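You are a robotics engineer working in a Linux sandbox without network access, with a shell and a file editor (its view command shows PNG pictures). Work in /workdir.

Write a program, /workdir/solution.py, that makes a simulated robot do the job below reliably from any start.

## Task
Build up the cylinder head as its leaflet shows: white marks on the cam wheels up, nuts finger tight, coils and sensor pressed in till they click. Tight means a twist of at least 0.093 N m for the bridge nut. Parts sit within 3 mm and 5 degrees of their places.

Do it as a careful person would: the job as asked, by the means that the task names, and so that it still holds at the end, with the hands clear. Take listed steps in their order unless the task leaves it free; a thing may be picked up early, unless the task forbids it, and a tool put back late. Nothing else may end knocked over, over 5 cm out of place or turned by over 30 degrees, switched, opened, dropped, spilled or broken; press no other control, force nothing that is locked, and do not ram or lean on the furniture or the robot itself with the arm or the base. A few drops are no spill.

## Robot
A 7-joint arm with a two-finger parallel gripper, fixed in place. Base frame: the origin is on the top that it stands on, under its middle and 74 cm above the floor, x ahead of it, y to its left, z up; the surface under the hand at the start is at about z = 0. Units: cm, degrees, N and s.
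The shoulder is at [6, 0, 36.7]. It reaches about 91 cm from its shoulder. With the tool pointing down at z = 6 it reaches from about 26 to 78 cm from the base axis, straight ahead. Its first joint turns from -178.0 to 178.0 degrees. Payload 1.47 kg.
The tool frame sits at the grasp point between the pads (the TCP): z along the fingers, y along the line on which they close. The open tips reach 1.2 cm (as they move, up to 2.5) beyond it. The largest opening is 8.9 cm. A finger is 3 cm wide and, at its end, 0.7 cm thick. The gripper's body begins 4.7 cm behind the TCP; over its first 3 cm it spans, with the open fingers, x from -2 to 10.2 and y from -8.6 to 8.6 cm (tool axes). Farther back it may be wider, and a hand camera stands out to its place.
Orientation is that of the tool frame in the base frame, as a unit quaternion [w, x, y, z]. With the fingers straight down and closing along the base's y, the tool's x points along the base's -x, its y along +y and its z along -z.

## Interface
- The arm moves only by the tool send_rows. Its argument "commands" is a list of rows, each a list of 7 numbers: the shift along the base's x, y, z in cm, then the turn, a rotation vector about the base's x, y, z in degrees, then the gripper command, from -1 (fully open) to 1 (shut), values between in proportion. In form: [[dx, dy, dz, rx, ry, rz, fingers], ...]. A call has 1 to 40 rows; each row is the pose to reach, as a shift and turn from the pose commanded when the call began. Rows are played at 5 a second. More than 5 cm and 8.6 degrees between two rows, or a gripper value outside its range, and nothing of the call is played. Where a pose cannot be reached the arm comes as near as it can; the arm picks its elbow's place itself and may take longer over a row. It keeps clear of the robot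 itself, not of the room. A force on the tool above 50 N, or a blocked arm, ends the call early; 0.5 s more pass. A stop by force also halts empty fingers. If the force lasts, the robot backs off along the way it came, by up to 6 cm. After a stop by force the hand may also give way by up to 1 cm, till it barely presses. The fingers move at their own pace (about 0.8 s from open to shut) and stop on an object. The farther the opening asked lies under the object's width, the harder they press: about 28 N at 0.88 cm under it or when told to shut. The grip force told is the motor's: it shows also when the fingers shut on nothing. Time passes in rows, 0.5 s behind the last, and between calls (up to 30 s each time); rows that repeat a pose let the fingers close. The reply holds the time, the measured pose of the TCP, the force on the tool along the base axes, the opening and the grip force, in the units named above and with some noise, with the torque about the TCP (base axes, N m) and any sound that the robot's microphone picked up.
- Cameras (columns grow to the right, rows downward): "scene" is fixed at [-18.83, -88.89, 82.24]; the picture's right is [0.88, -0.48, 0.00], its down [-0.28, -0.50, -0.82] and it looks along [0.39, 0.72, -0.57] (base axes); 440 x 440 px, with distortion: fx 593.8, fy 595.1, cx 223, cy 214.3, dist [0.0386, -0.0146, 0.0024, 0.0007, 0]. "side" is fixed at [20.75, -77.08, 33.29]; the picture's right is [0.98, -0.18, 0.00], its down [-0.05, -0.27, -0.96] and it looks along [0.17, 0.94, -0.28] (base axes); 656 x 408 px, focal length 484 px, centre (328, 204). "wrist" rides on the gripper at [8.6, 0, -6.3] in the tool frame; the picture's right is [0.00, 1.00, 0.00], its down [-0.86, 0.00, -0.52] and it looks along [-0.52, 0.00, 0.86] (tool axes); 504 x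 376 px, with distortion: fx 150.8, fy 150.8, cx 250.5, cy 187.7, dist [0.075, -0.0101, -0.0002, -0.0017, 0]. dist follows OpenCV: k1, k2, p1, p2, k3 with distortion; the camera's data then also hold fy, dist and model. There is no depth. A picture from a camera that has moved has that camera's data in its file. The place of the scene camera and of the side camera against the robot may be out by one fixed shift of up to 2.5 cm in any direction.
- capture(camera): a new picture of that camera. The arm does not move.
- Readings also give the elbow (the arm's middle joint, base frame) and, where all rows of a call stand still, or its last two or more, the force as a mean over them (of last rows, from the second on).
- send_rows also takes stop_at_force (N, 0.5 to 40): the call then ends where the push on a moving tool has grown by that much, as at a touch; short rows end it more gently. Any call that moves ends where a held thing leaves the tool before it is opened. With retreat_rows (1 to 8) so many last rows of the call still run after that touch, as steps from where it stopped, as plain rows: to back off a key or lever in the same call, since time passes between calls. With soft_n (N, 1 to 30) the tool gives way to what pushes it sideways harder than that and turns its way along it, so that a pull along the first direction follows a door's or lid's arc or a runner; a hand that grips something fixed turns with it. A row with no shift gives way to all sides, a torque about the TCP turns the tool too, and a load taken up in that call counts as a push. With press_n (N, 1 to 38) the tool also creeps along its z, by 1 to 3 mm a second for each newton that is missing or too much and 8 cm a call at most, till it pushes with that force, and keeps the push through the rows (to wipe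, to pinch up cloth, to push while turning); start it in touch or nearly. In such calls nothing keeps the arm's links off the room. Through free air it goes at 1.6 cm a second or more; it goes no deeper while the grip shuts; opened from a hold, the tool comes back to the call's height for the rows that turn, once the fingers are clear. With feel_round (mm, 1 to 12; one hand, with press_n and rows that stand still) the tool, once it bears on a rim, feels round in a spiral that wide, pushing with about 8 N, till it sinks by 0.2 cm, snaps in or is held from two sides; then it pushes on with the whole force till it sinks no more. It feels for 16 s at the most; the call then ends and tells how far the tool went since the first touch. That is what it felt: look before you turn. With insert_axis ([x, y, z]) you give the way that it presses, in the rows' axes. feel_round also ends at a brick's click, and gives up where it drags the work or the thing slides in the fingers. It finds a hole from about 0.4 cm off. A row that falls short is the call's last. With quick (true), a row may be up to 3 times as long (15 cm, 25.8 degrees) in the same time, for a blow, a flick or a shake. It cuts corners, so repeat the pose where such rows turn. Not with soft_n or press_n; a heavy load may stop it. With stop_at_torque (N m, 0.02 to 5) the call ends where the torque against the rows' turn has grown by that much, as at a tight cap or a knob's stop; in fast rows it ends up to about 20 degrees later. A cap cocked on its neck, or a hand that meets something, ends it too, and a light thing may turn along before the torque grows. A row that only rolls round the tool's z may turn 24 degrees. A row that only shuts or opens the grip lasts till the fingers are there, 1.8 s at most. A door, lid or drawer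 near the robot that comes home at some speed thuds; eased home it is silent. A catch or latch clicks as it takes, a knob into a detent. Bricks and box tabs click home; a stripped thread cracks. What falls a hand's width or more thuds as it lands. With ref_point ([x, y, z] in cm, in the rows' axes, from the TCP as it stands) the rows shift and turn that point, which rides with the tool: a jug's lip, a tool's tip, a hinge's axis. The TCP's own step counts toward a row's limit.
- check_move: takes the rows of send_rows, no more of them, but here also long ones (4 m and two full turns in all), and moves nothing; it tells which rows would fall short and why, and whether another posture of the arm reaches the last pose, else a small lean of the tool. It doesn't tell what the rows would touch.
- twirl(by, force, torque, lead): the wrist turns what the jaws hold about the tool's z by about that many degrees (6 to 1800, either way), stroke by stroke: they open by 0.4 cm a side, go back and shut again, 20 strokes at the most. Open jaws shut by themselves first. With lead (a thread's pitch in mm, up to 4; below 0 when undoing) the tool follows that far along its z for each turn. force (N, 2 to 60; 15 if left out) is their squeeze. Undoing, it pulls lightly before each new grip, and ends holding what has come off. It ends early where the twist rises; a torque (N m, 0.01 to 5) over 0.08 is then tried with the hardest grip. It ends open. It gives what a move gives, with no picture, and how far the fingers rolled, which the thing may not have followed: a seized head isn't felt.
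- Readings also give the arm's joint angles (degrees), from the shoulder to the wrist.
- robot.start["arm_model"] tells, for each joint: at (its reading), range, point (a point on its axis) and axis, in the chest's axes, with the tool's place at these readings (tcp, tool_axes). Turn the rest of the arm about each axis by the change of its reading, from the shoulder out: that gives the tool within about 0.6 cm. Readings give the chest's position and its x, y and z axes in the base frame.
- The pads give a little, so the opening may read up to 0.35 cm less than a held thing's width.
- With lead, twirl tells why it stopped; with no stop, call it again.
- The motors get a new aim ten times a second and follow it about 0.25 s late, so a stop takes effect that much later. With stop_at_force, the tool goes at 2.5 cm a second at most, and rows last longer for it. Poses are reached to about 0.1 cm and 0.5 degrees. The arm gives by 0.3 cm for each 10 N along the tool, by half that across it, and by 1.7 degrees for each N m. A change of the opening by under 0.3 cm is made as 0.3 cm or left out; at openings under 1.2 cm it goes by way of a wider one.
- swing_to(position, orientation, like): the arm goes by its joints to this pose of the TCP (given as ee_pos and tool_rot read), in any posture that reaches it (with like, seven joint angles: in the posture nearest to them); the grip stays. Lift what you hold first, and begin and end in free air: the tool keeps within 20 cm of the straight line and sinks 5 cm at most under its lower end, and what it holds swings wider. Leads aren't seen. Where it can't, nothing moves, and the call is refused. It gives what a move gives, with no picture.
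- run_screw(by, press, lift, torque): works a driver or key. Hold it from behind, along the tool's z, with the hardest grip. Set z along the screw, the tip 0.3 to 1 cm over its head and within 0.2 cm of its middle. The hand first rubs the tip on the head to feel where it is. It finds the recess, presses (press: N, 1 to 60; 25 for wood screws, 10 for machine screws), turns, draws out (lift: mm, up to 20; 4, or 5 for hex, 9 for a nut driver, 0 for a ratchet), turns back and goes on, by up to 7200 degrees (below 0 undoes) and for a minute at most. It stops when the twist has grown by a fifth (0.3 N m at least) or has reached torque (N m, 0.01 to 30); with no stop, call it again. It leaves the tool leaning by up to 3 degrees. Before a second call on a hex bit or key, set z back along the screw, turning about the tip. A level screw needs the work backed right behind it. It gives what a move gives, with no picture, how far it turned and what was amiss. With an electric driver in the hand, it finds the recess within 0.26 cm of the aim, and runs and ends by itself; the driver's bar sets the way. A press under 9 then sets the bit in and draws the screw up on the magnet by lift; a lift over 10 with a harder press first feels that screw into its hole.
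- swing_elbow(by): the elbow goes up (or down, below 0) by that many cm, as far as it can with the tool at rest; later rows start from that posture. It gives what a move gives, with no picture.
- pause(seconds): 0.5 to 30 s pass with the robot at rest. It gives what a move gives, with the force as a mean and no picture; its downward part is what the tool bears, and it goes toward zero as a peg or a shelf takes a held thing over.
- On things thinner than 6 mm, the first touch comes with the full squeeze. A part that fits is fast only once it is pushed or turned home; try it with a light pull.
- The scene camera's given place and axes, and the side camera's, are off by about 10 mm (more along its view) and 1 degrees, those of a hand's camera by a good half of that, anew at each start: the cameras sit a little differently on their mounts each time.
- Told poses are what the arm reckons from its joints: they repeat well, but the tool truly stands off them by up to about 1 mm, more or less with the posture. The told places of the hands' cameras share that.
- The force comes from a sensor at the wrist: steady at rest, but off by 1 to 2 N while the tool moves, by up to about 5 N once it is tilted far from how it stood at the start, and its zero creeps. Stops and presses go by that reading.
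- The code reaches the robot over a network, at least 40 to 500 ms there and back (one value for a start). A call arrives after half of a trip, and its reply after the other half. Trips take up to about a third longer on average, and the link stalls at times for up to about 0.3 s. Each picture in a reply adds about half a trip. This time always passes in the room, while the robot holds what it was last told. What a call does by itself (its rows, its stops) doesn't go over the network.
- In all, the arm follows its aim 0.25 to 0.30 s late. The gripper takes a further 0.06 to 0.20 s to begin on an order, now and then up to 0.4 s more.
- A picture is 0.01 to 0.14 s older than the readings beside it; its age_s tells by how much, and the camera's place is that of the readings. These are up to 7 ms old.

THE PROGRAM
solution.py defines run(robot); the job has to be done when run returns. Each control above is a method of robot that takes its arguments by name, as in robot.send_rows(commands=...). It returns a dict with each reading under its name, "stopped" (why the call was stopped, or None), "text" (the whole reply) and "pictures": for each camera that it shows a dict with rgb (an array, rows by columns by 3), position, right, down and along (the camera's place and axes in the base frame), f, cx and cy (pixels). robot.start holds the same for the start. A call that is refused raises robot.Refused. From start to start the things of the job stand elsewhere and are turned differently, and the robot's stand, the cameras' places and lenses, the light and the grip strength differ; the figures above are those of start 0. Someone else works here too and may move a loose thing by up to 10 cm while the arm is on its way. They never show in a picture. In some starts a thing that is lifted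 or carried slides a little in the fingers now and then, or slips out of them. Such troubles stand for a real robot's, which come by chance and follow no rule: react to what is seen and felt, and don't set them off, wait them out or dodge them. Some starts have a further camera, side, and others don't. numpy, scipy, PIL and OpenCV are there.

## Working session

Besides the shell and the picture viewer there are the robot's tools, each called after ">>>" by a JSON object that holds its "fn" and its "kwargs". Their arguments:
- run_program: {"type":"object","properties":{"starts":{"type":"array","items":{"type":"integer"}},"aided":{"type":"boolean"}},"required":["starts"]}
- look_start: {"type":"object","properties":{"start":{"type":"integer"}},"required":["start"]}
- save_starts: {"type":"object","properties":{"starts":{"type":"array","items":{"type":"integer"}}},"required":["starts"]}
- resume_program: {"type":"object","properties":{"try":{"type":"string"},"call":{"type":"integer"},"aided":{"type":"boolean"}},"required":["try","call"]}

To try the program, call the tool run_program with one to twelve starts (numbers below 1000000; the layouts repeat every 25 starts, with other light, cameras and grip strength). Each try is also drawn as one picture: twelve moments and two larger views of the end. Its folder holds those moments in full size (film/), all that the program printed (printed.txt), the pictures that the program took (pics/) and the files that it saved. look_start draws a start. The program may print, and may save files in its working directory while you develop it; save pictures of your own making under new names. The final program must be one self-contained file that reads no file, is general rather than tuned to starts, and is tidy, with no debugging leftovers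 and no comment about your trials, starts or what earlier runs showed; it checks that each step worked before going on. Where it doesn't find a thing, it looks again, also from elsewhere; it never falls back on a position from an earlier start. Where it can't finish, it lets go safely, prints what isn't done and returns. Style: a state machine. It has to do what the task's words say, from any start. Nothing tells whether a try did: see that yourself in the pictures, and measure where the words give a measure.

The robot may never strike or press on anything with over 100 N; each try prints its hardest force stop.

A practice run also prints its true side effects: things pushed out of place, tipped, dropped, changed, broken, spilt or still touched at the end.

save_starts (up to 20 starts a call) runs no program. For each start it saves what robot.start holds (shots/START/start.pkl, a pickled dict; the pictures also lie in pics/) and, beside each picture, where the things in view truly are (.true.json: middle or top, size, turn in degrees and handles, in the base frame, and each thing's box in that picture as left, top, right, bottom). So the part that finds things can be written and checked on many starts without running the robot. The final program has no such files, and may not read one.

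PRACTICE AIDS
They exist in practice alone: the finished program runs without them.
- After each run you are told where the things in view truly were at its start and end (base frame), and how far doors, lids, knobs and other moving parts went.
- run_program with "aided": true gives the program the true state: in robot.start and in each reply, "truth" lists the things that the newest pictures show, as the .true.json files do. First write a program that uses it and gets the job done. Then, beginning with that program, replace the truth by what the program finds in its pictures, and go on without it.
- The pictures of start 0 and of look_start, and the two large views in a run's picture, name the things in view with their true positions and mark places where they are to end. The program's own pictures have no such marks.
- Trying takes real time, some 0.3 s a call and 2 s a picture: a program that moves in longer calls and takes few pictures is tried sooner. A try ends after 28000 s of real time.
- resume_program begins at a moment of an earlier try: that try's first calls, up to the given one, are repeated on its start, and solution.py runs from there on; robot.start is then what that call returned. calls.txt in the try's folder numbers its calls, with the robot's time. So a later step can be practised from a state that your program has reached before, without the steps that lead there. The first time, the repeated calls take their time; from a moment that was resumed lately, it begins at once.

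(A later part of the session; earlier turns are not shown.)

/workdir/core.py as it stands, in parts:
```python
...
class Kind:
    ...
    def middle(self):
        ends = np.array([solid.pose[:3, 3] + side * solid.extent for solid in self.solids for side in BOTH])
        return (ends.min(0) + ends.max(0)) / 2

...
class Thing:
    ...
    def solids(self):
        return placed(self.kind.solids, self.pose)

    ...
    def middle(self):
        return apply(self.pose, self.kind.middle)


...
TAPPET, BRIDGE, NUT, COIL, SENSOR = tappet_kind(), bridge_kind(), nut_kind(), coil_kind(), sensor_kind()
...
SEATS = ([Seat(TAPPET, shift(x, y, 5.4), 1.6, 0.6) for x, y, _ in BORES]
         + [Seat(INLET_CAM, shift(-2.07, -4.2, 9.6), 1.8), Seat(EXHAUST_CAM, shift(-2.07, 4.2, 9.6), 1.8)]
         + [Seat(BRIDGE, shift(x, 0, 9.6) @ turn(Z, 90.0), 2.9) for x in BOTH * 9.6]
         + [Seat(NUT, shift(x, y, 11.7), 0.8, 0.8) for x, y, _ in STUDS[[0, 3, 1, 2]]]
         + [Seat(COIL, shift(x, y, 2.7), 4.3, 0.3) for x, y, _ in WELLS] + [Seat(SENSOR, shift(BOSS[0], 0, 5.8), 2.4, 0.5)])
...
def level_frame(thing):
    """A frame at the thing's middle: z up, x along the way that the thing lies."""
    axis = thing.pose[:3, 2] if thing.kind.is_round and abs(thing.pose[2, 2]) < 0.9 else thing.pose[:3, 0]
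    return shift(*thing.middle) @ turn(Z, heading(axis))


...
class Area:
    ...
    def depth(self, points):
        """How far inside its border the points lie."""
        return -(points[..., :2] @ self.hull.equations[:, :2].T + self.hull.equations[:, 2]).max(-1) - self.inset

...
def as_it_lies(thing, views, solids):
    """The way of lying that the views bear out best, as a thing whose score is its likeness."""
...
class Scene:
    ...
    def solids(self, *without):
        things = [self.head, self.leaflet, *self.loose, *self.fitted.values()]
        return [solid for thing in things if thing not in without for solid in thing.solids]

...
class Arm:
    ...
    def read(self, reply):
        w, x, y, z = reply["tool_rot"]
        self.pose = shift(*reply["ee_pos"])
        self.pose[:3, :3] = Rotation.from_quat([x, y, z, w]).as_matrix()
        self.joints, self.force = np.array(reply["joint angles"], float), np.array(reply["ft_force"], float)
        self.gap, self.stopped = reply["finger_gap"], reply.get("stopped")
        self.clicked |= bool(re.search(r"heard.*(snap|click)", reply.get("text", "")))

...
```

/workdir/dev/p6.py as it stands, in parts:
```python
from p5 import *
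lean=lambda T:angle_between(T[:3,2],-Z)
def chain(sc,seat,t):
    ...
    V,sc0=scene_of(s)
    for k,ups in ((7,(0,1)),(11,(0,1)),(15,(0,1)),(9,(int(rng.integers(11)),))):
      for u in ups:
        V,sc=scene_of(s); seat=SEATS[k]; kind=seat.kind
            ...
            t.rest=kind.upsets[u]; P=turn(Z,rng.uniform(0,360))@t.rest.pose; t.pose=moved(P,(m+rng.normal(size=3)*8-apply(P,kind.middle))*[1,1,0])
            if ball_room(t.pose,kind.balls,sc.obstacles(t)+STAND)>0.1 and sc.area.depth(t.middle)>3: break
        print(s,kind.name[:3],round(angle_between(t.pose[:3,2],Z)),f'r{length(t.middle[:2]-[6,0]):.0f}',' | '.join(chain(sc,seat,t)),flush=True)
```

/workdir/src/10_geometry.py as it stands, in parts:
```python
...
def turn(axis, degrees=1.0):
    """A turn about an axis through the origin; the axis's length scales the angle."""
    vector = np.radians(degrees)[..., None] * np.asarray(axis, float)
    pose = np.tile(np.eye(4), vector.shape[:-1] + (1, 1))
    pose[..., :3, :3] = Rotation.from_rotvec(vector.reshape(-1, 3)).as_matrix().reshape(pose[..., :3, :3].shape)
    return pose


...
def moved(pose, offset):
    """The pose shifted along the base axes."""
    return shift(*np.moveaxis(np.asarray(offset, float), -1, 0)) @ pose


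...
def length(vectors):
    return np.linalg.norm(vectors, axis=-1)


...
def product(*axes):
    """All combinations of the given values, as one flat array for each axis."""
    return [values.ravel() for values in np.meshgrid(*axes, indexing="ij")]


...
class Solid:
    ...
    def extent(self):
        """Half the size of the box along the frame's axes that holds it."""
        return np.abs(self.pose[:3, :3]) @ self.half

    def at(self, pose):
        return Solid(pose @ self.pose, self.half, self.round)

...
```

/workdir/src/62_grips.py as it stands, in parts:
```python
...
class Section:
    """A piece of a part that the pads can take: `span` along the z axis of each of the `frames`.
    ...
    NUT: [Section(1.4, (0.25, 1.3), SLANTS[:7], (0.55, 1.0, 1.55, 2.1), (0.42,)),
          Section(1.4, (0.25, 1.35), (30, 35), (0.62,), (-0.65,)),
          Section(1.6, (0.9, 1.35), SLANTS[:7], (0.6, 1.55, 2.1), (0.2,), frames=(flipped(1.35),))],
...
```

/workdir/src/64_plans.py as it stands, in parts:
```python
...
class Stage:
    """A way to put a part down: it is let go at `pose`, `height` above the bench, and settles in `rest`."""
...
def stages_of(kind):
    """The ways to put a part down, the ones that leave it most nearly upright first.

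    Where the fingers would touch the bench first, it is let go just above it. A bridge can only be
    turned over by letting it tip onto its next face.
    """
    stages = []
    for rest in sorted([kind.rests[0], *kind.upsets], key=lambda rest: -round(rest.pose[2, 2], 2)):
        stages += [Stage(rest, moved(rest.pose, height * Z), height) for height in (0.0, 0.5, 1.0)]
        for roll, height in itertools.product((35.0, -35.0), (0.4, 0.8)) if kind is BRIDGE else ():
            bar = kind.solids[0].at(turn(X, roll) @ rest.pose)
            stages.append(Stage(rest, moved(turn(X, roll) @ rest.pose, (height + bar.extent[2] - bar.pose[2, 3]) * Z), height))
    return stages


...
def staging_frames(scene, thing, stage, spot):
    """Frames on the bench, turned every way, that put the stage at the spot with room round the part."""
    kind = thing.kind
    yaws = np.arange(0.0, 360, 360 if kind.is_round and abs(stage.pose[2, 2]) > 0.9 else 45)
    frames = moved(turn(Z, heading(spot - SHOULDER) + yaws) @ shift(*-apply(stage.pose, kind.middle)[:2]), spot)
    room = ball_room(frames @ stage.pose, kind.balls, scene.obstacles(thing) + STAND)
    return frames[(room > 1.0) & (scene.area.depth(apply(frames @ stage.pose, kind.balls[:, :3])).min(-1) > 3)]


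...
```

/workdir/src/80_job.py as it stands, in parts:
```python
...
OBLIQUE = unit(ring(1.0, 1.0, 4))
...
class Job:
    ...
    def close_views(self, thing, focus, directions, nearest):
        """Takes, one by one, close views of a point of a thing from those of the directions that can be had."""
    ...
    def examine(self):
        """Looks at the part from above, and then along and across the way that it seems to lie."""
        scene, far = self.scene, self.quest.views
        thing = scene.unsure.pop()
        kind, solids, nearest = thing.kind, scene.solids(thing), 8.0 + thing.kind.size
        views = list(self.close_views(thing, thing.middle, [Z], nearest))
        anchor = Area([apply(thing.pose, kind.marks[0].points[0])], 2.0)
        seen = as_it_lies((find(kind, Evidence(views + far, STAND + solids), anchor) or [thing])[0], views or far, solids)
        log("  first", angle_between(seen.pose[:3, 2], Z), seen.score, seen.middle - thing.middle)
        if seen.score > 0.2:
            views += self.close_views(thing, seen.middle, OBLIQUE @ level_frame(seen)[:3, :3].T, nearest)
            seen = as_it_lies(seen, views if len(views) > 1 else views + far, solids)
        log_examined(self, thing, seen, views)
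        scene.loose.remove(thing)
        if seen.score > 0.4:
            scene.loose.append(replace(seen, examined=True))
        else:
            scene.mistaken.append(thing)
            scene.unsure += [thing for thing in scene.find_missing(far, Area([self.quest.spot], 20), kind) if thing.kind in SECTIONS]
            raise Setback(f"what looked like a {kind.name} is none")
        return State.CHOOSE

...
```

```bash
cd /workdir; cat src/20_robot.py src/60_paths.py src/70_arm.py
```

```text
# ---------------------------------------------------------------------------------------------------------
# The robot's shape and kinematics
# ---------------------------------------------------------------------------------------------------------

SHOULDER = np.array([6.0, 0.0, 36.7])
UPPER_ARM = np.array([5.25, 0.0, 29.3])
FOREARM = np.array([-7.75, 0.0, 34.25])
WRIST_TO_TCP = np.array([-7.6, 0.0, 24.68])
JOINT_AXES = (Z, Y, Z, Y, Z, Y, Z)
JOINT_LIMITS = np.array([[-175, 175], [-116, 118], [-175, 175], [-3, 181], [-175, 175], [-95, 178], [-175, 175]])
FULL_GAP = 8.9
POINTING_DOWN = turn(X, 180.0)
CAMERA_MOUNT = shift(8.6, 0, -6.3) @ turn(Y, -31.1) @ turn(Z, 90.0)


def layer(height):
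    """The bench and the space over it up to that height."""
    return box((-150, 150), (-150, 150), (-5, height))


BENCH = layer(0.0)
STAND = [box((-13.6, 13.6), (-13.1, 22.1), (7, 10)), cylinder(11.2, (0, 7)), cylinder(3.2, (10, 150), -10, 17),
         cylinder(7.0, (10, 27), 6), cylinder(6.4, (27, 42), 6)]

# Balls (x, y, z, radius) on the links, by the number of the joint that carries them.
LINK_BALLS = {
    1: [(0, 0, 0, 5.6), (0, 5, 0, 5.6), (0, 9, 0, 5.4)],
    2: [(0, 9.5, 5, 4.8), (0, 9, 11.5, 4.8), (0, 4.5, 12, 4.8), (0, 0, 12, 4.8), (0, 0, 18, 4.8), (1.5, 0, 24, 5)],
    4: [(0, 0, 0, 5.2), (0, -4, 0, 5), (0, -8, 0, 4.8), (-4, -8, 1, 4.4), (-7.75, -7, 3, 4.4), (-7.75, -3, 6, 4.4),
        (-7.75, 0, 10, 4.4), (-7.75, 0, 16, 4.4)],
    5: [(0, 0, -13, 4.2), (0, -4, -10, 4.2), (0, -7.5, -6, 4), (0, -8, 0, 4), (0, -4, 0, 4)],
    6: [(0, 0, 0, 4.2), (-4, 0, 0, 4), (-7.6, 0, -0.5, 4), (-7.6, 0, 3, 4), (-7.6, 0, 6.5, 4)],
}


def tip_reach(gap):
    """How far the finger tips stand beyond the TCP at this opening."""
    return float(np.interp(gap, [0, 0.9, 1.8, 3.1, 4.5, 5.6, 6.7, 7.8, 8.9],
                           [2.45, 2.5, 2.53, 2.48, 2.38, 2.2, 1.96, 1.65, 1.23]))


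@lru_cache(maxsize=None)
def finger_solids(gap):
    tip, face = tip_reach(gap), gap / 2
    elbow_y, elbow_z = np.interp(gap, [0, 2.2, 8.9], [4.5, 5.3, 7.8]), np.interp(gap, [0, 2.2, 8.9], [-4.9, -5.3, -7.5])
    link = np.array([0, elbow_y - face - 1.2, elbow_z - tip + 4.8])
    one = [box((-1.55, 1.55), (face, face + 0.7), (tip - 4.3, tip)),
           box((-1.0, 1.0), (face + 0.3, face + 1.3), (tip - 4.3, tip - 1.3)),
           box((-1.3, 1.3), (face, face + 1.9), (tip - 5.6, tip - 4.0)),
           box((-1.1, 1.1), (-0.6, length(link) + 0.9), (-0.8, 0.8)).at(
               shift(0, face + 1.2, tip - 4.8) @ turn(X, np.degrees(np.arctan2(link[2], link[1]))))]
    return one + [solid.at(turn(Z, 180.0)) for solid in one]


PALM = [box((-2.6, 2.6), (-5.3, 5.3), (-10, -4.7)), box((-3.7, 3.7), (-5.3, 5.3), (-16.3, -9.5)),
        box((-5.8, -3.0), (-1.4, 1.4), (-12.7, -8.1))]
CAMERA_BODY = [box((-1.8, 1.8), (-1.6, 1.6), (-2.9, 0.3)).at(CAMERA_MOUNT),
               box((0, 6.5), (-0.6, 0.6), (-0.6, 0.6)).at(shift(3.3, 0, -12.9) @ turn(Y, -37.0))]


@lru_cache(maxsize=None)
def finger_balls(gap):
    """Balls on the two finger tips and balls on the rest of the hand, in the tool frame."""
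    fingers = balls_of(finger_solids(gap))
    tips = fingers[:, 2] > tip_reach(gap) - 3.0
    corners = lattice(BOTH * 1.55, np.outer(BOTH, gap / 2 + np.array([0, 0.7])).ravel(), tip_reach(gap))
    return np.r_[fingers[tips], np.c_[corners, np.zeros(8)]], np.concatenate([fingers[~tips], balls_of(PALM + CAMERA_BODY)])


def link_frames(joints):
    """The frames behind each of the seven joints; the last one is the tool's."""
    offsets = (SHOULDER, 0 * X, 0 * X, UPPER_ARM, FOREARM, 0 * X, WRIST_TO_TCP)
    frames, frame = [], np.eye(4)
    for k in range(7):
        frame = frame @ shift(*offsets[k]) @ turn(JOINT_AXES[k], joints[..., k] + (180.0 if k == 6 else 0.0))
        frames.append(frame)
    return frames


def tool_pose(joints):
    return link_frames(np.asarray(joints, float))[-1]


def postures(tools, rolls):
    """All joint solutions for the tool poses (n) at the given angles of the last joint (m), as (n, 4 m, 7).

    Solutions that do not exist are NaN.
    """
    hand = tools[:, None, :3, :3] @ turn(Z, 180.0 - rolls)[:, :3, :3]
    reach = tools[:, None, :3, 3] - hand @ WRIST_TO_TCP - SHOULDER
    upper, fore = length(UPPER_ARM), length(FOREARM)
    stretched = np.arctan2(UPPER_ARM[0], UPPER_ARM[2]) - np.arctan2(FOREARM[0], FOREARM[2])
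    seen = np.einsum("nmij,nmi->nmj", hand, reach)
    found = []
    with np.errstate(invalid="ignore"):
        q4 = stretched + np.arccos((length(reach) ** 2 - upper ** 2 - fore ** 2) / (2 * upper * fore))
        along = UPPER_ARM[0] * np.sin(q4) + UPPER_ARM[2] * np.cos(q4) + FOREARM[2]
        opening = np.arccos(along / np.hypot(seen[..., 0], seen[..., 2]))
        for side in (1, -1):
            q6 = side * opening - np.arctan2(seen[..., 0], seen[..., 2])
            q5 = np.pi - np.arctan2(seen[..., 1], np.cos(q6) * seen[..., 0] + np.sin(q6) * seen[..., 2])
            c4, s4, c5, s5, c6, s6 = (f(q) for q in (q4, q5, q6) for f in (np.cos, np.sin))
            up = np.stack([c6 * c5 * -s4 - s6 * c4, s5 * s4, s6 * c5 * -s4 + c6 * c4], -1)
            across = np.stack([c6 * s5, c5, s6 * s5], -1)
            up, across = (np.einsum("nmij,nmj->nmi", hand, vector) for vector in (up, across))
            q1, q2 = np.arctan2(up[..., 1], up[..., 0]), np.arccos(np.clip(up[..., 2], -1, 1))
            q3 = np.arctan2(across[..., 2], -np.cross(across, up)[..., 2])
            for a, b, c in ((q1, q2, q3), (q1 + np.pi, -q2, q3 + np.pi)):
                found.append(np.stack([a, b, c, q4, q5, q6, np.radians(rolls) + 0 * q4], -1))
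    joints = np.degrees(np.concatenate(found, 1))
    joints[..., [0, 2, 4, 5]] = wrap(joints[..., [0, 2, 4, 5]])
    return joints


def limit_margin(joints):
    return np.minimum(joints - JOINT_LIMITS[:, 0], JOINT_LIMITS[:, 1] - joints).min(-1)


def posture_cost(joints):
    """Low for postures with the elbow up and room left in each joint; infinite for impossible ones."""
    margin = limit_margin(joints)
    swivel = np.abs(np.sin(np.radians(joints[..., 1])) * np.sin(np.radians(joints[..., 2])))
    cost = (np.abs(joints[..., 2]) / 150 + 1.5 * swivel + np.abs(joints[..., 4]) / 150
            + np.maximum(12 - margin, 0) / 8 + np.maximum(np.abs(joints[..., 6]) - 130, 0) / 60
            + np.maximum(55 - joints[..., 3], 0) / 15)
    return np.where((margin > 2) & (joints[..., 3] > 33), cost, np.inf)


def arm_balls(joints):
    """Centres (..., n, 3) and radii (n) of the balls on the links, and the joint that carries each."""
    frames = link_frames(joints)
    centres = [apply(frames[k - 1], np.array(balls)[:, :3]) for k, balls in LINK_BALLS.items()]
    radii, carriers = np.array([(ball[3], k) for k, balls in LINK_BALLS.items() for ball in balls]).T
    return np.concatenate(centres, -2), radii, carriers


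# ---------------------------------------------------------------------------------------------------------
# Room for the arm, and paths through it
# ---------------------------------------------------------------------------------------------------------

TIP_MARGIN, HAND_MARGIN, LINK_MARGIN, SWING_MARGIN = 0.12, 0.5, 1.0, 1.5
ROLLS = np.arange(-170.0, 171.0, 4.0)
JOINT_WEIGHTS = np.array([1.0, 1.0, 0.7, 0.8, 0.5, 0.5, 0.25])
STAND_ZONE = [solid.grown(0.5) for solid in STAND]
HAND_BULK = np.array([(0, y, z, 3.6) for y in BOTH * 2.5 for z in (-7, -13)] + [(9.2, 0, -7.4, 2.4), (0, 0, 0, 2.8)])
NO_LOAD = np.zeros((0, 4))


def ball_room(poses, balls, solids):
    return clearance(apply(poses, balls[:, :3]), balls[:, 3], solids) if len(balls) else np.full(poses.shape[:-2], 6.0)


def hand_room(tools, gap, obstacles):
    """The gap that the hand has to spare at each pose."""
    tips, rest = finger_balls(round(gap, 1))
    solids = obstacles + STAND_ZONE
    return np.minimum(ball_room(tools, tips, solids) - TIP_MARGIN, ball_room(tools, rest, solids) - HAND_MARGIN)


def arm_room(joints, obstacles, load=NO_LOAD):
    """The gap that the arm's links have to spare in each posture, from the room and from the robot itself."""
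    centres, radii, carriers = arm_balls(joints)
    carried = np.r_[HAND_BULK, load[::6]]
    hand = apply(tool_pose(joints), carried[:, :3])
    upper, outer, inner, wrist = carriers <= 2, carriers >= 4, carriers <= 4, carriers >= 5
    gaps = [clearance(centres[:, outer], radii[outer], obstacles + STAND), clearance(centres[:, upper], radii[upper], STAND[2:3])]
    for some, some_radii, others in ((hand, carried[:, 3], inner), (centres[:, wrist], radii[wrist], upper)):
        distances = length(some[:, :, None] - centres[:, None, others]) - some_radii[:, None] - radii[others]
        gaps.append(distances.min((1, 2)) - 1.0)
    return np.minimum.reduce(gaps) - LINK_MARGIN


def joint_distance(a, b):
    return length((a - b) * JOINT_WEIGHTS)


def best_postures(tools, obstacles, load=NO_LOAD, tries=6):
    """For each tool pose the best posture that has room, and its cost, which is infinite if there is none."""
    joints = postures(tools, ROLLS)
    costs = posture_cost(joints)
    rows, picks = np.arange(len(tools))[:, None], np.argsort(costs, 1)[:, :2 * tries:2]
    joints, costs = np.nan_to_num(joints[rows, picks]), costs[rows, picks]
    room = arm_room(joints.reshape(-1, 7), obstacles, load).reshape(costs.shape)
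    costs = np.where(room > 0, costs + 0.25 * np.maximum(2 - room, 0), np.inf)
    best = rows[:, 0], np.argmin(costs, 1)
    return joints[best], costs[best]


def along(stops, step):
    """Tool poses on the straight lines through the stops."""
    legs = [blend(a, b, spread(0, 1, step / max(length(b[:3, 3] - a[:3, 3]), step))[1:]) for a, b in zip(stops, stops[1:])]
    return np.concatenate([stops[0][None], *legs])


def follow(joints, tools):
    """The postures in which the arm would follow the tool poses, or None if it cannot."""
    track = []
    for choices in postures(tools, np.clip(joints[6] + 70 * np.linspace(-1, 1, 81) * np.abs(np.linspace(-1, 1, 81)), -172, 172)):
        change, stoop = choices - joints, np.radians(joints[1])
        change[:, 0] += change[:, 2] * np.cos(stoop)
        change[:, 2] *= 0.2 + abs(np.sin(stoop))
        steps = joint_distance(change, 0.0)
        costs = np.where(steps < 30, posture_cost(choices) + steps / 15, np.inf)
        if np.isinf(costs.min()):
            return None
        joints = choices[np.argmin(costs)]
        track.append(joints)
    return np.array(track)


def posture_room(joints, gap, load, obstacles):
    """The gap that the hand, its load and the arm have to spare in each posture."""
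    tools = tool_pose(joints)
    return np.minimum.reduce([hand_room(tools, gap, obstacles), ball_room(tools, load, obstacles + STAND) - HAND_MARGIN,
                              arm_room(joints, obstacles, load) + 1.0])


def swing_is_free(start, end, gap, load, obstacles):
    """Whether there is room while the joints go evenly from one posture to the other."""
    joints = start + spread(0, 1, 2.5 / max(joint_distance(start, end), 2.5))[:, None] * (end - start)
    room = posture_room(joints, gap, load, obstacles)
    away = np.minimum(joint_distance(joints, start), joint_distance(joints, end))
    return np.all(room > np.minimum(SWING_MARGIN, min(room[0], room[-1]) - 0.3 + away / 6))


@lru_cache(maxsize=None)
def high_postures():
    """Postures high over the bench, which lead from any side of it to any other."""
    azimuth, radius, height = product(np.arange(-135.0, 136, 22.5), [32.0, 45.0], [20.0, 30.0, 42.0])
    tools = moved(turn(Z, azimuth) @ shift(radius, 0, height) @ POINTING_DOWN, SHOULDER * X)
    joints, costs = best_postures(tools, [])
    return joints[np.isfinite(costs)]


def waypoints(start, goal, gap, load, obstacles):
    """Postures with room to pass through, high ones and ones scattered round the direct way.

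    The nearest come first and, with a load, the lowest.
    """
    random, high = np.random.default_rng(0), high_postures().copy()
    share = joint_distance(high, start) / (joint_distance(high, start) + joint_distance(high, goal))
    high[:, 6] = start[6] + share * (goal[6] - start[6])
    scattered = (start + random.uniform(-0.3, 1.3, (500, 1)).clip(0, 1) * (goal - start)
                 + random.uniform(5, 28, (500, 1)) * random.normal(size=(500, 7)) / JOINT_WEIGHTS.clip(0.5))
    nodes = np.r_[high, scattered[(limit_margin(scattered) > 4) & (scattered[:, 3] > 33)]]
    room = posture_room(nodes, gap, load, obstacles)
    detour = joint_distance(nodes, start) + joint_distance(nodes, goal) + 60 * (np.arange(len(nodes)) >= len(high)) - 5 * room
    detour += 4 * tool_pose(nodes)[:, 2, 3] * bool(len(load))
    return nodes[np.argsort(np.where(room > SWING_MARGIN, detour, np.inf))[:min(np.sum(room > SWING_MARGIN), 220)]]


def swing_path(start, goal, gap, load, obstacles, barred=()):
    """A chain of postures to the goal with room between each two, or None. `barred` are swings that are ruled out.

    Chains are grown from both ends till two of them meet, and the corners of the result are cut.
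    """
    def free(a, b):
        return (all(joint_distance(np.array([a, b]), swing).max() > 3 for swing in barred)
                and swing_is_free(a, b, gap, load, obstacles))

    def grow(chains, node, outward):
        for chain in sorted(chains, key=lambda chain: joint_distance(chain[-1], node))[:2] + chains[:len(chains) > 2]:
            if free(*[chain[-1], node][::outward]):
                chains.append(chain + [node])
                return chains[-1]
        return None

    if free(start, goal):
        return [goal]
    from_start, from_goal = [[start]], [[goal]]
    for node in waypoints(start, goal, gap, load, obstacles):
        there, back = grow(from_start, node, 1), grow(from_goal, node, -1)
        if there and back:
            chain, path = there[1:] + back[-2::-1], [start]
            while chain:
                farthest = next((k for k in range(len(chain) - 1, 0, -1) if free(path[-1], chain[k])), 0)
                path, chain = path + [chain[farthest]], chain[farthest + 1:]
            return path[1:]
    return None


# ---------------------------------------------------------------------------------------------------------
# Driving the arm
# ---------------------------------------------------------------------------------------------------------

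class Setback(Exception):
    """A step did not work out; the job goes on from what is seen and felt then."""


class Refusal(Setback):
    """The robot would not make a move."""


class Arm:
    """Moves the tool to poses in the base frame and keeps the newest readings."""

    def __init__(self, robot):
        self.robot, self.trail, self.clicked = robot, [], False
        self.read(robot.start)
        self.opening = FULL_GAP if self.gap > FULL_GAP - 0.3 else self.gap
        self.camera = Camera(inverse(self.pose) @ camera_pose(robot.start["pictures"]["wrist"]))

    def read(self, reply):
        w, x, y, z = reply["tool_rot"]
        self.pose = shift(*reply["ee_pos"])
        self.pose[:3, :3] = Rotation.from_quat([x, y, z, w]).as_matrix()
        self.joints, self.force = np.array(reply["joint angles"], float), np.array(reply["ft_force"], float)
        self.gap, self.stopped = reply["finger_gap"], reply.get("stopped")
        self.clicked |= bool(re.search(r"heard.*(snap|click)", reply.get("text", "")))

    def call(self, control, **arguments):
        """Runs one of the robot's controls; tells whether it ran to its end."""
        try:
            self.read(getattr(self.robot, control)(**arguments))
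        except self.robot.Refused as refusal:
            raise Refusal(f"{control} was refused: {refusal}") from None
        return not self.stopped

    def rows(self, stops, step, turn_step=8.0):
        poses = []
        for start, end in zip([self.pose, *stops], stops):
            count = max(length(end[:3, 3] - start[:3, 3]) / step, length(turn_between(start, end)) / turn_step, 1)
            poses += list(blend(start, end, spread(0, 1, 1 / count)[1:]))
        fingers = float(np.clip(1 - self.opening / 4.46, -1, 1))
        return [[*map(float, pose[:3, 3] - self.pose[:3, 3]), *map(float, turn_between(self.pose, pose)), fingers]
                for pose in poses]

    def line(self, *stops, step=2.5, **options):
        """Goes straight from stop to stop, by `step` a row; tells whether nothing stopped it."""
        for stop in stops:
            rows = self.rows([stop], step)
            while len(rows) > 40:
                if not self.call("send_rows", commands=rows[:36], **options):
                    return False
                rows = self.rows([stop], step)
            if not self.call("send_rows", commands=rows, **options):
                return False
        return True

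    def go(self, *stops, step=2.5):
        if not self.line(*stops, step=step):
            raise Setback(f"the arm was stopped: {self.stopped}")

    def feel(self, *stops, force=5.0, step=0.2):
        """Goes slowly through the stops till it touches something; tells whether it did."""
        return not self.line(*stops, step=step, stop_at_force=force)

    def descend(self, *stops):
        """Goes through the stops with care, and keeps the way back."""
        for stop in stops:
            self.trail.append(self.pose)
            if self.feel(stop, force=8, step=0.5):
                raise Setback(f"the hand was stopped on its way down: {self.stopped}")

    def retreat(self):
        """Goes back up the way that was kept."""
        while self.trail:
            stop = self.trail.pop()
            self.go(stop, step=0.8 if length(stop[:3, 3] - self.pose[:3, 3]) < 5 else 2.0)

    def reaches(self, stops):
        rows = self.rows(stops, 4.5)
        return not self.robot.check_move(commands=rows[::-1][::len(rows) // 40 + 1][::-1]).get("would fall short")

    def stand(self, rows=1, **options):
        return self.call("send_rows", commands=self.rows([self.pose], 1.0) * rows, **options)

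    def set_fingers(self, opening):
        if opening != self.opening:
            self.opening = opening
            self.stand(2)

    def rest(self, seconds=0.5):
        self.call("pause", seconds=seconds)

    def align(self, target, tolerance=0.03):
        """Goes to a pose in free air and takes out what the arm is off by."""
        for _ in range(3):
            self.go(target, step=1.5)
            self.rest()
            if length(self.pose[:3, 3] - target[:3, 3]) < tolerance and length(turn_between(self.pose, target)) < 0.2:
                break

    def look(self):
        self.rest()
        return View(self.robot.capture(camera="wrist")["pictures"]["wrist"], self.camera, self.gap)

    def hop(self, joints):
        tool = tool_pose(joints)
        x, y, z, w = map(float, Rotation.from_matrix(tool[:3, :3]).as_quat())
        if not self.call("swing_to", position=tool[:3, 3].tolist(), orientation=[w, x, y, z], like=joints.tolist()):
            raise Setback(f"the arm was stopped: {self.stopped}")

    def swing(self, goal, obstacles, load=NO_LOAD):
        """Goes to a posture by hops short enough that the robot keeps to the planned path; tells whether it found one."""
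        barred = []
        for longest in (65, 45, 30, 30):
            path = swing_path(self.joints, goal, self.gap, load, obstacles, barred)
            if path is None:
                break
            try:
                for end in path:
                    start = self.joints
                    for share in spread(0, 1, longest / max(joint_distance(start, end), longest))[1:]:
                        self.hop(start + share * (end - start))
                return True
            except Refusal:
                barred += [np.array([self.joints, end])] * (longest < 65)
        return False
```

```bash
cd /workdir; python3 - <<'E'
import re
def sub(f,a,b):
    s=open(f).read(); assert s.count(a)==1,(f,a,s.count(a)); open(f,'w').write(s.replace(a,b))
sub('src/62_grips.py',"Section(1.4, (0.25, 1.35), (30, 35), (0.62,), (-0.65,)),","Section(1.4, (0.25, 1.35), (35, 40), (0.5,), (-0.85,)),")
sub('src/64_plans.py','''    Where the fingers would touch the bench first, it is let go just above it. A bridge can only be
    turned over by letting it tip onto its next face.
    """
    stages = []
    for rest in sorted([kind.rests[0], *kind.upsets], key=lambda rest: -round(rest.pose[2, 2], 2)):
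        stages += [Stage(rest, moved(rest.pose, height * Z), height) for height in (0.0, 0.5, 1.0)]
        for roll, height in itertools.product((35.0, -35.0), (0.4, 0.8)) if kind is BRIDGE else ():
            bar = kind.solids[0].at(turn(X, roll) @ rest.pose)
            stages.append(Stage(rest, moved(turn(X, roll) @ rest.pose, (height + bar.extent[2] - bar.pose[2, 3]) * Z), height))
    return stages
''','''    Where the fingers would touch the bench first, it is let go just above it, or on an edge from which it tips
    onto its face.
    """
    stages, tips = [], {BRIDGE: (35.0, -35.0), NUT: (25.0,)}.get(kind, ())
    for rest in sorted([kind.rests[0], *kind.upsets], key=lambda rest: -round(rest.pose[2, 2], 2)):
        for height, roll in itertools.product((0.0, 0.5, 1.0), (0.0, *tips)):
            pose = turn(X, roll) @ rest.pose
            foot = kind.solids[0].at(pose)
            stages.append(Stage(rest, moved(pose, (height + (foot.extent[2] - foot.pose[2, 3]) * bool(roll)) * Z), height))
    return stages
''')
sub('src/64_plans.py',"abs(stage.pose[2, 2]) > 0.9 else 45","abs(stage.pose[2, 2]) > 0.99 else 45")
sub('src/80_job.py','''        if seen.score > 0.2:
            views += self.close_views(thing, seen.middle, OBLIQUE @ level_frame(seen)[:3, :3].T, nearest)
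            seen = as_it_lies(seen, views if len(views) > 1 else views + far, solids)
''','''        views += self.close_views(thing, seen.middle, OBLIQUE @ level_frame(seen)[:3, :3].T, nearest)
        seen = as_it_lies(seen, views if len(views) > 1 else views + far, solids)
''')
E
./build.sh dev/log.py; cd dev; export OMP_NUM_THREADS=1; (timeout 550 python3 p6.py 1 0 3 5 > /tmp/a.txt 2>&1 &  timeout 550 python3 p6.py 2 1 4 7 > /tmp/b.txt 2>&1; wait); cat /tmp/a.txt /tmp/b.txt
```

```text
2643 solution.py
0 tap 90 r37 tap>t0h0.0 4.9 l60>30 | seat 1.2 l0>0
0 tap 180 r21 tap>t90h0.5 7.5 l60>30 4s | tap>t0h0.0 5.0 l60>30 | seat 1.2 l0>0
0 bri 90 r44 bri>t35h0.5 5.0 l0>55 | seat 1.1 l0>0
0 bri 180 r44 bri>t125h0.5 6.4 l0>55 | bri>t35h0.5 4.9 l0>55 | seat 1.1 l0>0
0 nut 97 r56 DRAG | DRAG | NONE
0 nut 180 r48 nut>t97h1.0 9.7 l60>23 | nut>t25h0.0 6.2 l62>10 | seat 2.8 l0>0
0 exh 176 r82 NONE
3 tap 90 r64 DRAG | tap>t0h0.0 5.1 l30>60 | seat 1.4 l0>0
3 tap 180 r50 tap>t90h0.0 6.4 l30>60 | tap>t0h0.0 4.9 l30>60 | seat 1.4 l0>0
3 bri 90 r42 bri>t35h1.0 6.9 l15>56 3s | seat 1.5 l0>0
3 bri 180 r46 bri>t125h0.5 6.6 l15>56 | bri>t35h0.5 4.9 l0>55 | seat 1.6 l0>0
3 nut 97 r37 DRAG | NONE
3 nut 180 r28 nut>t97h1.0 9.6 l15>68 | nut>t25h0.0 6.1 l62>10 | seat 2.7 l0>0
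3 exh 176 r65 NONE
5 tap 90 r15 NONE
5 tap 180 r21 tap>t90h0.5 7.3 l45>45 5s | tap>t0h0.0 4.8 l30>60 | seat 1.2 l0>0
5 bri 90 r78 bri>t35h1.0 6.6 l15>56 3s | seat 0.7 l0>0
5 bri 180 r67 bri>t125h0.5 7.7 l15>56 10s | bri>t35h0.5 4.7 l0>55 | seat 0.7 l0>0
5 nut 97 r33 coi>t87h0.0 2.7 l3>3 | nut>t25h0.0 6.2 l62>10 | seat 1.4 l0>0
5 nut 180 r28 nut>t180h0.0 7.2 l0>0 | nut>t97h1.0 9.6 l60>23 | nut>t25h0.0 6.1 l62>10 | seat 1.4 l0>0
5 exh 30 r77 seat 1.6 l18>21
1 tap 90 r39 tap>t0h0.0 4.6 l30>60 | seat 1.3 l0>0
1 tap 180 r49 tap>t90h0.0 6.1 l60>30 3s | tap>t0h0.0 4.6 l60>30 | seat 1.3 l0>0
1 bri 90 r26 bri>t35h1.0 6.4 l0>55 | seat 1.0 l0>0
1 bri 180 r19 DRAG 4s | bri>t125h1.0 7.4 l0>55 5s | bri>t35h0.5 4.9 l0>55 | seat 1.0 l0>0
1 nut 97 r59 NONE
1 nut 180 r52 nut>t97h1.0 9.6 l15>68 | nut>t25h0.0 6.1 l62>10 | seat 2.9 l0>0
1 exh 60 r61 exh>t5h0.5 6.1 l4>60 | seat 0.9 l5>0
4 tap 90 r38 tap>t0h0.0 5.7 l30>60 | seat 1.2 l0>0
4 tap 180 r31 tap>t90h0.0 6.4 l30>60 3s | tap>t0h0.0 4.9 l30>60 | seat 1.2 l0>0
4 bri 90 r53 bri>t35h0.5 4.9 l0>55 | seat 1.5 l0>0
4 bri 180 r43 bri>t125h0.5 6.4 l0>55 | bri>t35h0.5 4.9 l0>55 | seat 1.5 l0>0
4 nut 97 r28 DRAG | NONE
4 nut 180 r47 nut>t97h1.0 9.9 l15>68 | nut>t25h0.0 6.4 l62>10 | seat 2.7 l0>0
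4 exh 90 r82 NONE
7 tap 90 r67 tap>t90h0.0 6.7 l0>0 4s | tap>t0h0.5 6.7 l45>45 | seat 1.3 l0>0
7 tap 180 r53 tap>t90h0.0 7.1 l60>30 | tap>t0h0.5 6.2 l45>45 | seat 1.3 l0>0
7 bri 90 r37 bri>t35h0.5 5.5 l0>55 | seat 1.6 l0>0
7 bri 180 r47 bri>t125h0.5 6.4 l0>55 | bri>t35h0.5 5.3 l0>55 | seat 1.6 l0>0
7 nut 97 r51 coi>t87h0.0 1.9 l2>3 | nut>t25h0.0 6.0 l62>10 | seat 2.7 l0>0
7 nut 180 r56 nut>t97h1.0 9.9 l60>23 | nut>t25h0.0 6.4 l62>10 | seat 2.7 l0>0
7 exh 150 r60 exh>t90h0.5 6.4 l4>60 | exh>t30h0.5 5.2 l22>41 | seat 2.7 l29>33
```

```bash
cd /workdir; cat > dev/ed.py <<'E'
def sub(f,a,b):
    f='/workdir/'+f if not f.startswith('/') else f
    s=open(f).read(); assert s.count(a)==1,(f,a,s.count(a)); open(f,'w').write(s.replace(a,b))
E
cd dev; python3 - <<'E'
from ed import sub
sub('src/62_grips.py',"Section(1.4, (0.25, 1.35), (35, 40), (0.5,), (-0.85,)),","Section(1.4, (0.25, 1.3), (97,), (0.52,), (0.4,)),")
sub('src/64_plans.py',"NUT: (25.0,)","NUT: (35.0,)")
s=open('p6.py').read()
s=s.replace("    for k,ups in ((7,(0,1)),(11,(0,1)),(15,(0,1)),(9,(int(rng.integers(11)),))):\n","    for k,ups in ((7,(0,1)),(11,(0,1)),(15,(0,0,0,1)),(9,(5,5,int(rng.integers(11))))):\n      if SEATS[k].kind.name[:3] not in os.environ.get('K','tap bri nut exh'): continue\n").replace("from p5 import *","from p5 import *\nimport os").replace("sc.area.depth(t.middle)>3","sc.area.depth(t.middle)>3 and length(t.middle[:2]-[6,0])<70")
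open('p6.py','w').write(s)
E
cd ..; ./build.sh dev/log.py; cd dev; export OMP_NUM_THREADS=1; export K="nut exh"; (timeout 550 python3 p6.py 1 0 3 5 > /tmp/a.txt 2>&1 &  timeout 550 python3 p6.py 2 1 4 7 > /tmp/b.txt 2>&1; wait); cat /tmp/a.txt /tmp/b.txt
```

```text
2643 solution.py
0 nut 97 r55 nut>t35h0.0 5.5 l0>63 | seat 2.8 l0>0
0 nut 97 r47 DRAG | NONE
0 nut 97 r56 DRAG | DRAG | NONE
0 nut 180 r48 nut>t96h0.5 7.3 l60>25 | nut>t35h0.0 4.8 l0>63 | seat 2.8 l0>0
0 exh 176 r63 exh>t120h0.5 6.5 l16>45 4s | exh>t60h0.5 6.4 l16>45 5s | exh>t5h1.0 5.9 l16>45 | seat 1.1 l5>0
0 exh 176 r62 DRAG | exh>t120h0.5 6.5 l18>45 4s | exh>t60h0.5 6.4 l16>45 5s | exh>t5h1.0 5.9 l16>45 | seat 1.1 l5>0
0 exh 176 r65 exh>t120h0.5 6.6 l5>60 | exh>t60h0.5 6.4 l16>45 5s | exh>t5h1.0 5.9 l16>45 | seat 1.1 l5>0
3 nut 97 r32 nut>t35h0.0 4.7 l0>63 | seat 2.7 l0>0
3 nut 97 r34 nut>t35h0.0 4.8 l0>63 | seat 2.7 l0>0
3 nut 97 r31 nut>t35h0.0 4.8 l0>63 | seat 2.7 l0>0
3 nut 180 r35 nut>t180h0.0 7.2 l0>0 | nut>t96h0.5 7.2 l60>25 | nut>t35h0.0 4.7 l0>63 | seat 2.7 l0>0
3 exh 176 r64 exh>t120h0.5 6.6 l16>45 3s | exh>t60h0.5 6.6 l14>50 5s | exh>t5h1.0 6.3 l16>45 | seat 0.9 l5>0
3 exh 176 r54 exh>t120h0.5 6.8 l5>60 | exh>t60h0.5 6.6 l14>50 5s | exh>t5h1.0 6.3 l16>45 | seat 0.9 l5>0
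3 exh 176 r66 exh>t120h0.5 6.6 l16>45 4s | exh>t60h0.5 6.6 l14>50 5s | exh>t5h1.0 6.3 l16>45 | seat 0.9 l5>0
5 nut 97 r45 nut>t35h0.0 5.8 l0>62 | seat 1.4 l0>0
5 nut 97 r28 DRAG | nut>t97h0.0 7.1 l0>0 | nut>t35h0.0 4.9 l0>62 | seat 1.4 l0>0
5 nut 97 r49 nut>t35h0.0 4.9 l0>62 | seat 1.4 l0>0
5 nut 180 r38 nut>t96h0.5 7.7 l60>25 | nut>t35h0.0 5.0 l0>62 | seat 1.4 l0>0
5 exh 176 r55 exh>t120h0.5 6.2 l16>45 3s | exh>t60h0.5 6.5 l16>45 5s | exh>t5h1.0 6.0 l16>45 | seat 1.0 l5>0
5 exh 176 r67 exh>t120h0.5 6.3 l18>45 | exh>t60h0.5 6.5 l16>45 5s | exh>t5h1.0 6.0 l16>45 | seat 1.0 l5>0
5 exh 150 r60 exh>t90h0.5 6.1 l5>60 | exh>t30h0.5 4.7 l28>44 | seat 1.5 l16>15
1 nut 97 r66 nut>t35h0.0 5.1 l0>63 | seat 2.9 l0>0
1 nut 97 r62 DRAG | nut>t35h0.0 4.8 l0>63 | seat 2.9 l0>0
1 nut 97 r63 DRAG | nut>t35h0.0 4.8 l0>63 | seat 2.9 l0>0
1 nut 180 r59 DRAG | nut>t96h0.5 7.2 l60>25 | nut>t35h0.0 4.8 l0>63 | seat 2.9 l0>0
1 exh 176 r44 exh>t120h0.5 6.0 l16>45 | exh>t60h0.5 6.3 l14>50 | exh>t5h1.0 6.1 l5>60 | seat 1.0 l5>0
1 exh 176 r61 exh>t120h0.5 6.7 l16>45 | exh>t60h0.5 7.0 l14>50 | exh>t5h1.0 6.5 l16>45 | seat 0.9 l5>0
1 exh 60 r57 exh>t5h0.5 6.1 l5>60 | seat 0.9 l5>0
4 nut 97 r30 DRAG | nut>t35h0.0 5.1 l0>63 | seat 2.7 l0>0
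4 nut 97 r36 nut>t35h0.0 5.5 l0>63 | seat 2.7 l0>0
4 nut 97 r28 DRAG | nut>t97h0.0 6.3 l0>0 | nut>t35h0.0 4.8 l0>63 | seat 2.7 l0>0
4 nut 180 r47 nut>t97h1.0 8.3 l15>68 | nut>t35h0.0 4.8 l0>63 | seat 2.7 l0>0
4 exh 176 r70 exh>t120h0.5 6.5 l16>45 3s | exh>t60h0.5 6.4 l14>50 5s | exh>t5h1.0 6.3 l16>45 | seat 0.9 l5>0
4 exh 176 r67 exh>t120h0.5 6.5 l18>45 3s | exh>t60h0.5 6.4 l14>50 5s | exh>t5h1.0 6.3 l16>45 | seat 0.9 l5>0
4 exh 90 r68 exh>t30h0.5 4.4 l22>41 | seat 1.4 l16>15
7 nut 97 r50 nut>t35h0.0 4.8 l0>63 | seat 2.7 l0>0
7 nut 97 r55 nut>t35h0.0 4.7 l0>63 | seat 2.7 l0>0
7 nut 97 r60 DRAG | nut>t35h0.0 4.8 l0>63 | seat 2.7 l0>0
7 nut 180 r30 nut>t96h0.5 7.5 l60>25 | nut>t35h0.0 4.8 l0>63 | seat 2.7 l0>0
7 exh 176 r63 exh>t120h0.5 6.7 l16>45 | exh>t60h0.5 6.7 l14>50 5s | exh>t5h1.0 6.2 l16>45 | seat 1.0 l5>0
7 exh 176 r66 exh>t120h0.5 6.7 l16>45 | exh>t60h0.5 6.7 l14>50 5s | exh>t5h1.0 6.2 l16>45 | seat 1.0 l5>0
7 exh 60 r53 exh>t5h0.5 6.1 l5>60 | seat 1.0 l5>0
```

>>> {"fn": "run_program", "kwargs": {"starts": [50,51], "aided": true}}

```text
start 50: the program ran to its end; ended at 2754 s after 1294 calls; force stops 0; side effects: none; picture: runs/023_start50/film.png
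truly, at the start (base frame, cm): cylinder head middle [28.0, 18.3, 6.3], turned -90.0 degrees; bucket tappet middle [42.9, 1.4, 1.3], turned 63.0 degrees; bucket tappet middle [27.9, -31.1, 1.3], turned 45.0 degrees; bucket tappet middle [21.5, -22.0, 2.3], turned 42.0 degrees; bucket tappet middle [34.5, -15.9, 1.3], turned -17.0 degrees; bucket tappet middle [33.8, -4.0, 1.3], turned -166.0 degrees; bucket tappet middle [29.0, 1.7, 1.3], turned 43.0 degrees; bucket tappet middle [22.1, -32.4, 1.3], turned -42.0 degrees; bucket tappet middle [56.7, -5.3, 1.3], turned 19.0 degrees; inlet camshaft middle [30.5, 57.1, 4.0], turned -81.0 degrees; exhaust camshaft middle [39.6, 58.6, 4.0], turned -81.0 degrees; bearing bridge middle [16.1, 50.4, 1.1], turned 133.0 degrees; bearing bridge middle [15.5, 38.2, 1.1], turned -67.0 degrees; bridge nut middle [44.3, 19.4, 0.7], turned -124.0 degrees; bridge nut middle [50.5, -16.6, 0.7], turned -129.0 degrees; bridge nut middle [51.7, -6.0, 0.7], turned -33.0 degrees
truly, at the end (base frame, cm): cylinder head middle [28.0, 18.3, 6.3], turned -90.0 degrees; bucket tappet middle [32.2, 26.1, 6.7], turned -113.0 degrees; bucket tappet middle [23.8, 26.1, 6.7], turned -154.0 degrees; bucket tappet middle [23.8, 13.9, 6.7], turned -173.0 degrees; bucket tappet middle [23.8, 17.7, 6.7], turned 66.0 degrees; bucket tappet middle [32.2, 17.7, 6.7], turned -39.0 degrees; bucket tappet middle [32.2, 13.9, 6.7], turned -137.0 degrees; bucket tappet middle [23.8, 22.3, 6.7], turned 119.0 degrees; bucket tappet middle [32.2, 22.3, 6.7], turned 126.0 degrees; inlet camshaft middle [23.8, 21.9, 9.6], turned -90.0 degrees; exhaust camshaft middle [32.2, 22.1, 9.6], turned -90.0 degrees; bearing bridge middle [28.0, 10.5, 10.7], turned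 90.0 degrees; bearing bridge middle [28.0, 29.5, 10.7], turned -89.0 degrees; bridge nut middle [34.6, 29.5, 12.4], turned -120.0 degrees; bridge nut middle [34.6, 10.5, 12.4], turned 145.0 degrees; bridge nut middle [21.4, 10.5, 13.1], turned -140.0 degrees
Not done: a nut is not tight; not fitted: coil, coil, sensor

start 51: the program ran to its end; ended at 2945 s after 1519 calls; force stops 0; side effects: none; picture: runs/023_start51/film.png
truly, at the start (base frame, cm): cylinder head middle [31.7, 4.0, 6.3], turned -91.0 degrees; bucket tappet middle [26.9, -14.3, 1.3], turned 76.0 degrees; bucket tappet middle [31.1, -25.6, 1.3], turned 17.0 degrees; bucket tappet middle [18.6, -40.6, 1.3], turned -94.0 degrees; bucket tappet middle [7.3, -45.1, 1.3], turned 30.0 degrees; bucket tappet middle [35.4, -19.5, 1.3], turned 69.0 degrees; bucket tappet middle [53.2, -34.1, 1.3], turned 49.0 degrees; bucket tappet middle [26.8, -50.1, 1.3], turned 172.0 degrees; bucket tappet middle [36.5, -48.9, 1.3], turned -63.0 degrees; inlet camshaft middle [31.3, 36.7, 4.0], turned -76.0 degrees; exhaust camshaft middle [40.2, 38.8, 4.0], turned -76.0 degrees; bearing bridge middle [7.1, 37.1, 1.1], turned -59.0 degrees; bridge nut middle [46.7, -48.3, 0.7], turned -170.0 degrees; bridge nut middle [43.3, -12.3, 0.7], turned 89.0 degrees; bridge nut middle [44.1, -19.7, 0.7], turned 157.0 degrees; bridge nut middle [58.9, -24.2, 0.7], turned -67.0 degrees
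truly, at the end (base frame, cm): cylinder head middle [31.7, 4.0, 6.3], turned -91.0 degrees; bucket tappet middle [35.8, -0.5, 6.7], turned 113.0 degrees; bucket tappet middle [27.6, 8.1, 6.7], turned 120.0 degrees; bucket tappet middle [27.7, 11.9, 6.7], turned 79.0 degrees; bucket tappet middle [36.1, 11.7, 6.7], turned 52.0 degrees; bucket tappet middle [36.0, 7.9, 6.7], turned 24.0 degrees; bucket tappet middle [27.4, -0.3, 6.7], turned -42.0 degrees; bucket tappet middle [27.5, 3.5, 6.7], turned -101.0 degrees; bucket tappet middle [35.9, 3.3, 6.7], turned -45.0 degrees; inlet camshaft middle [27.6, 7.8, 9.6], turned -91.0 degrees; exhaust camshaft middle [36.0, 7.6, 9.6], turned -91.0 degrees; bearing bridge middle [31.5, -3.7, 10.7], turned -91.0 degrees; bearing bridge middle [32.0, 15.2, 10.7], turned -91.0 degrees; bridge nut middle [38.6, 15.0, 12.4], turned -42.0 degrees; bridge nut middle [38.1, -4.0, 12.4], turned -93.0 degrees; bridge nut middle [25.4, 15.3, 12.4], turned 145.0 degrees
drag: the bridge was drawn out, to be gripped
Not done: a nut is not tight; not fitted: coil, coil, sensor
```

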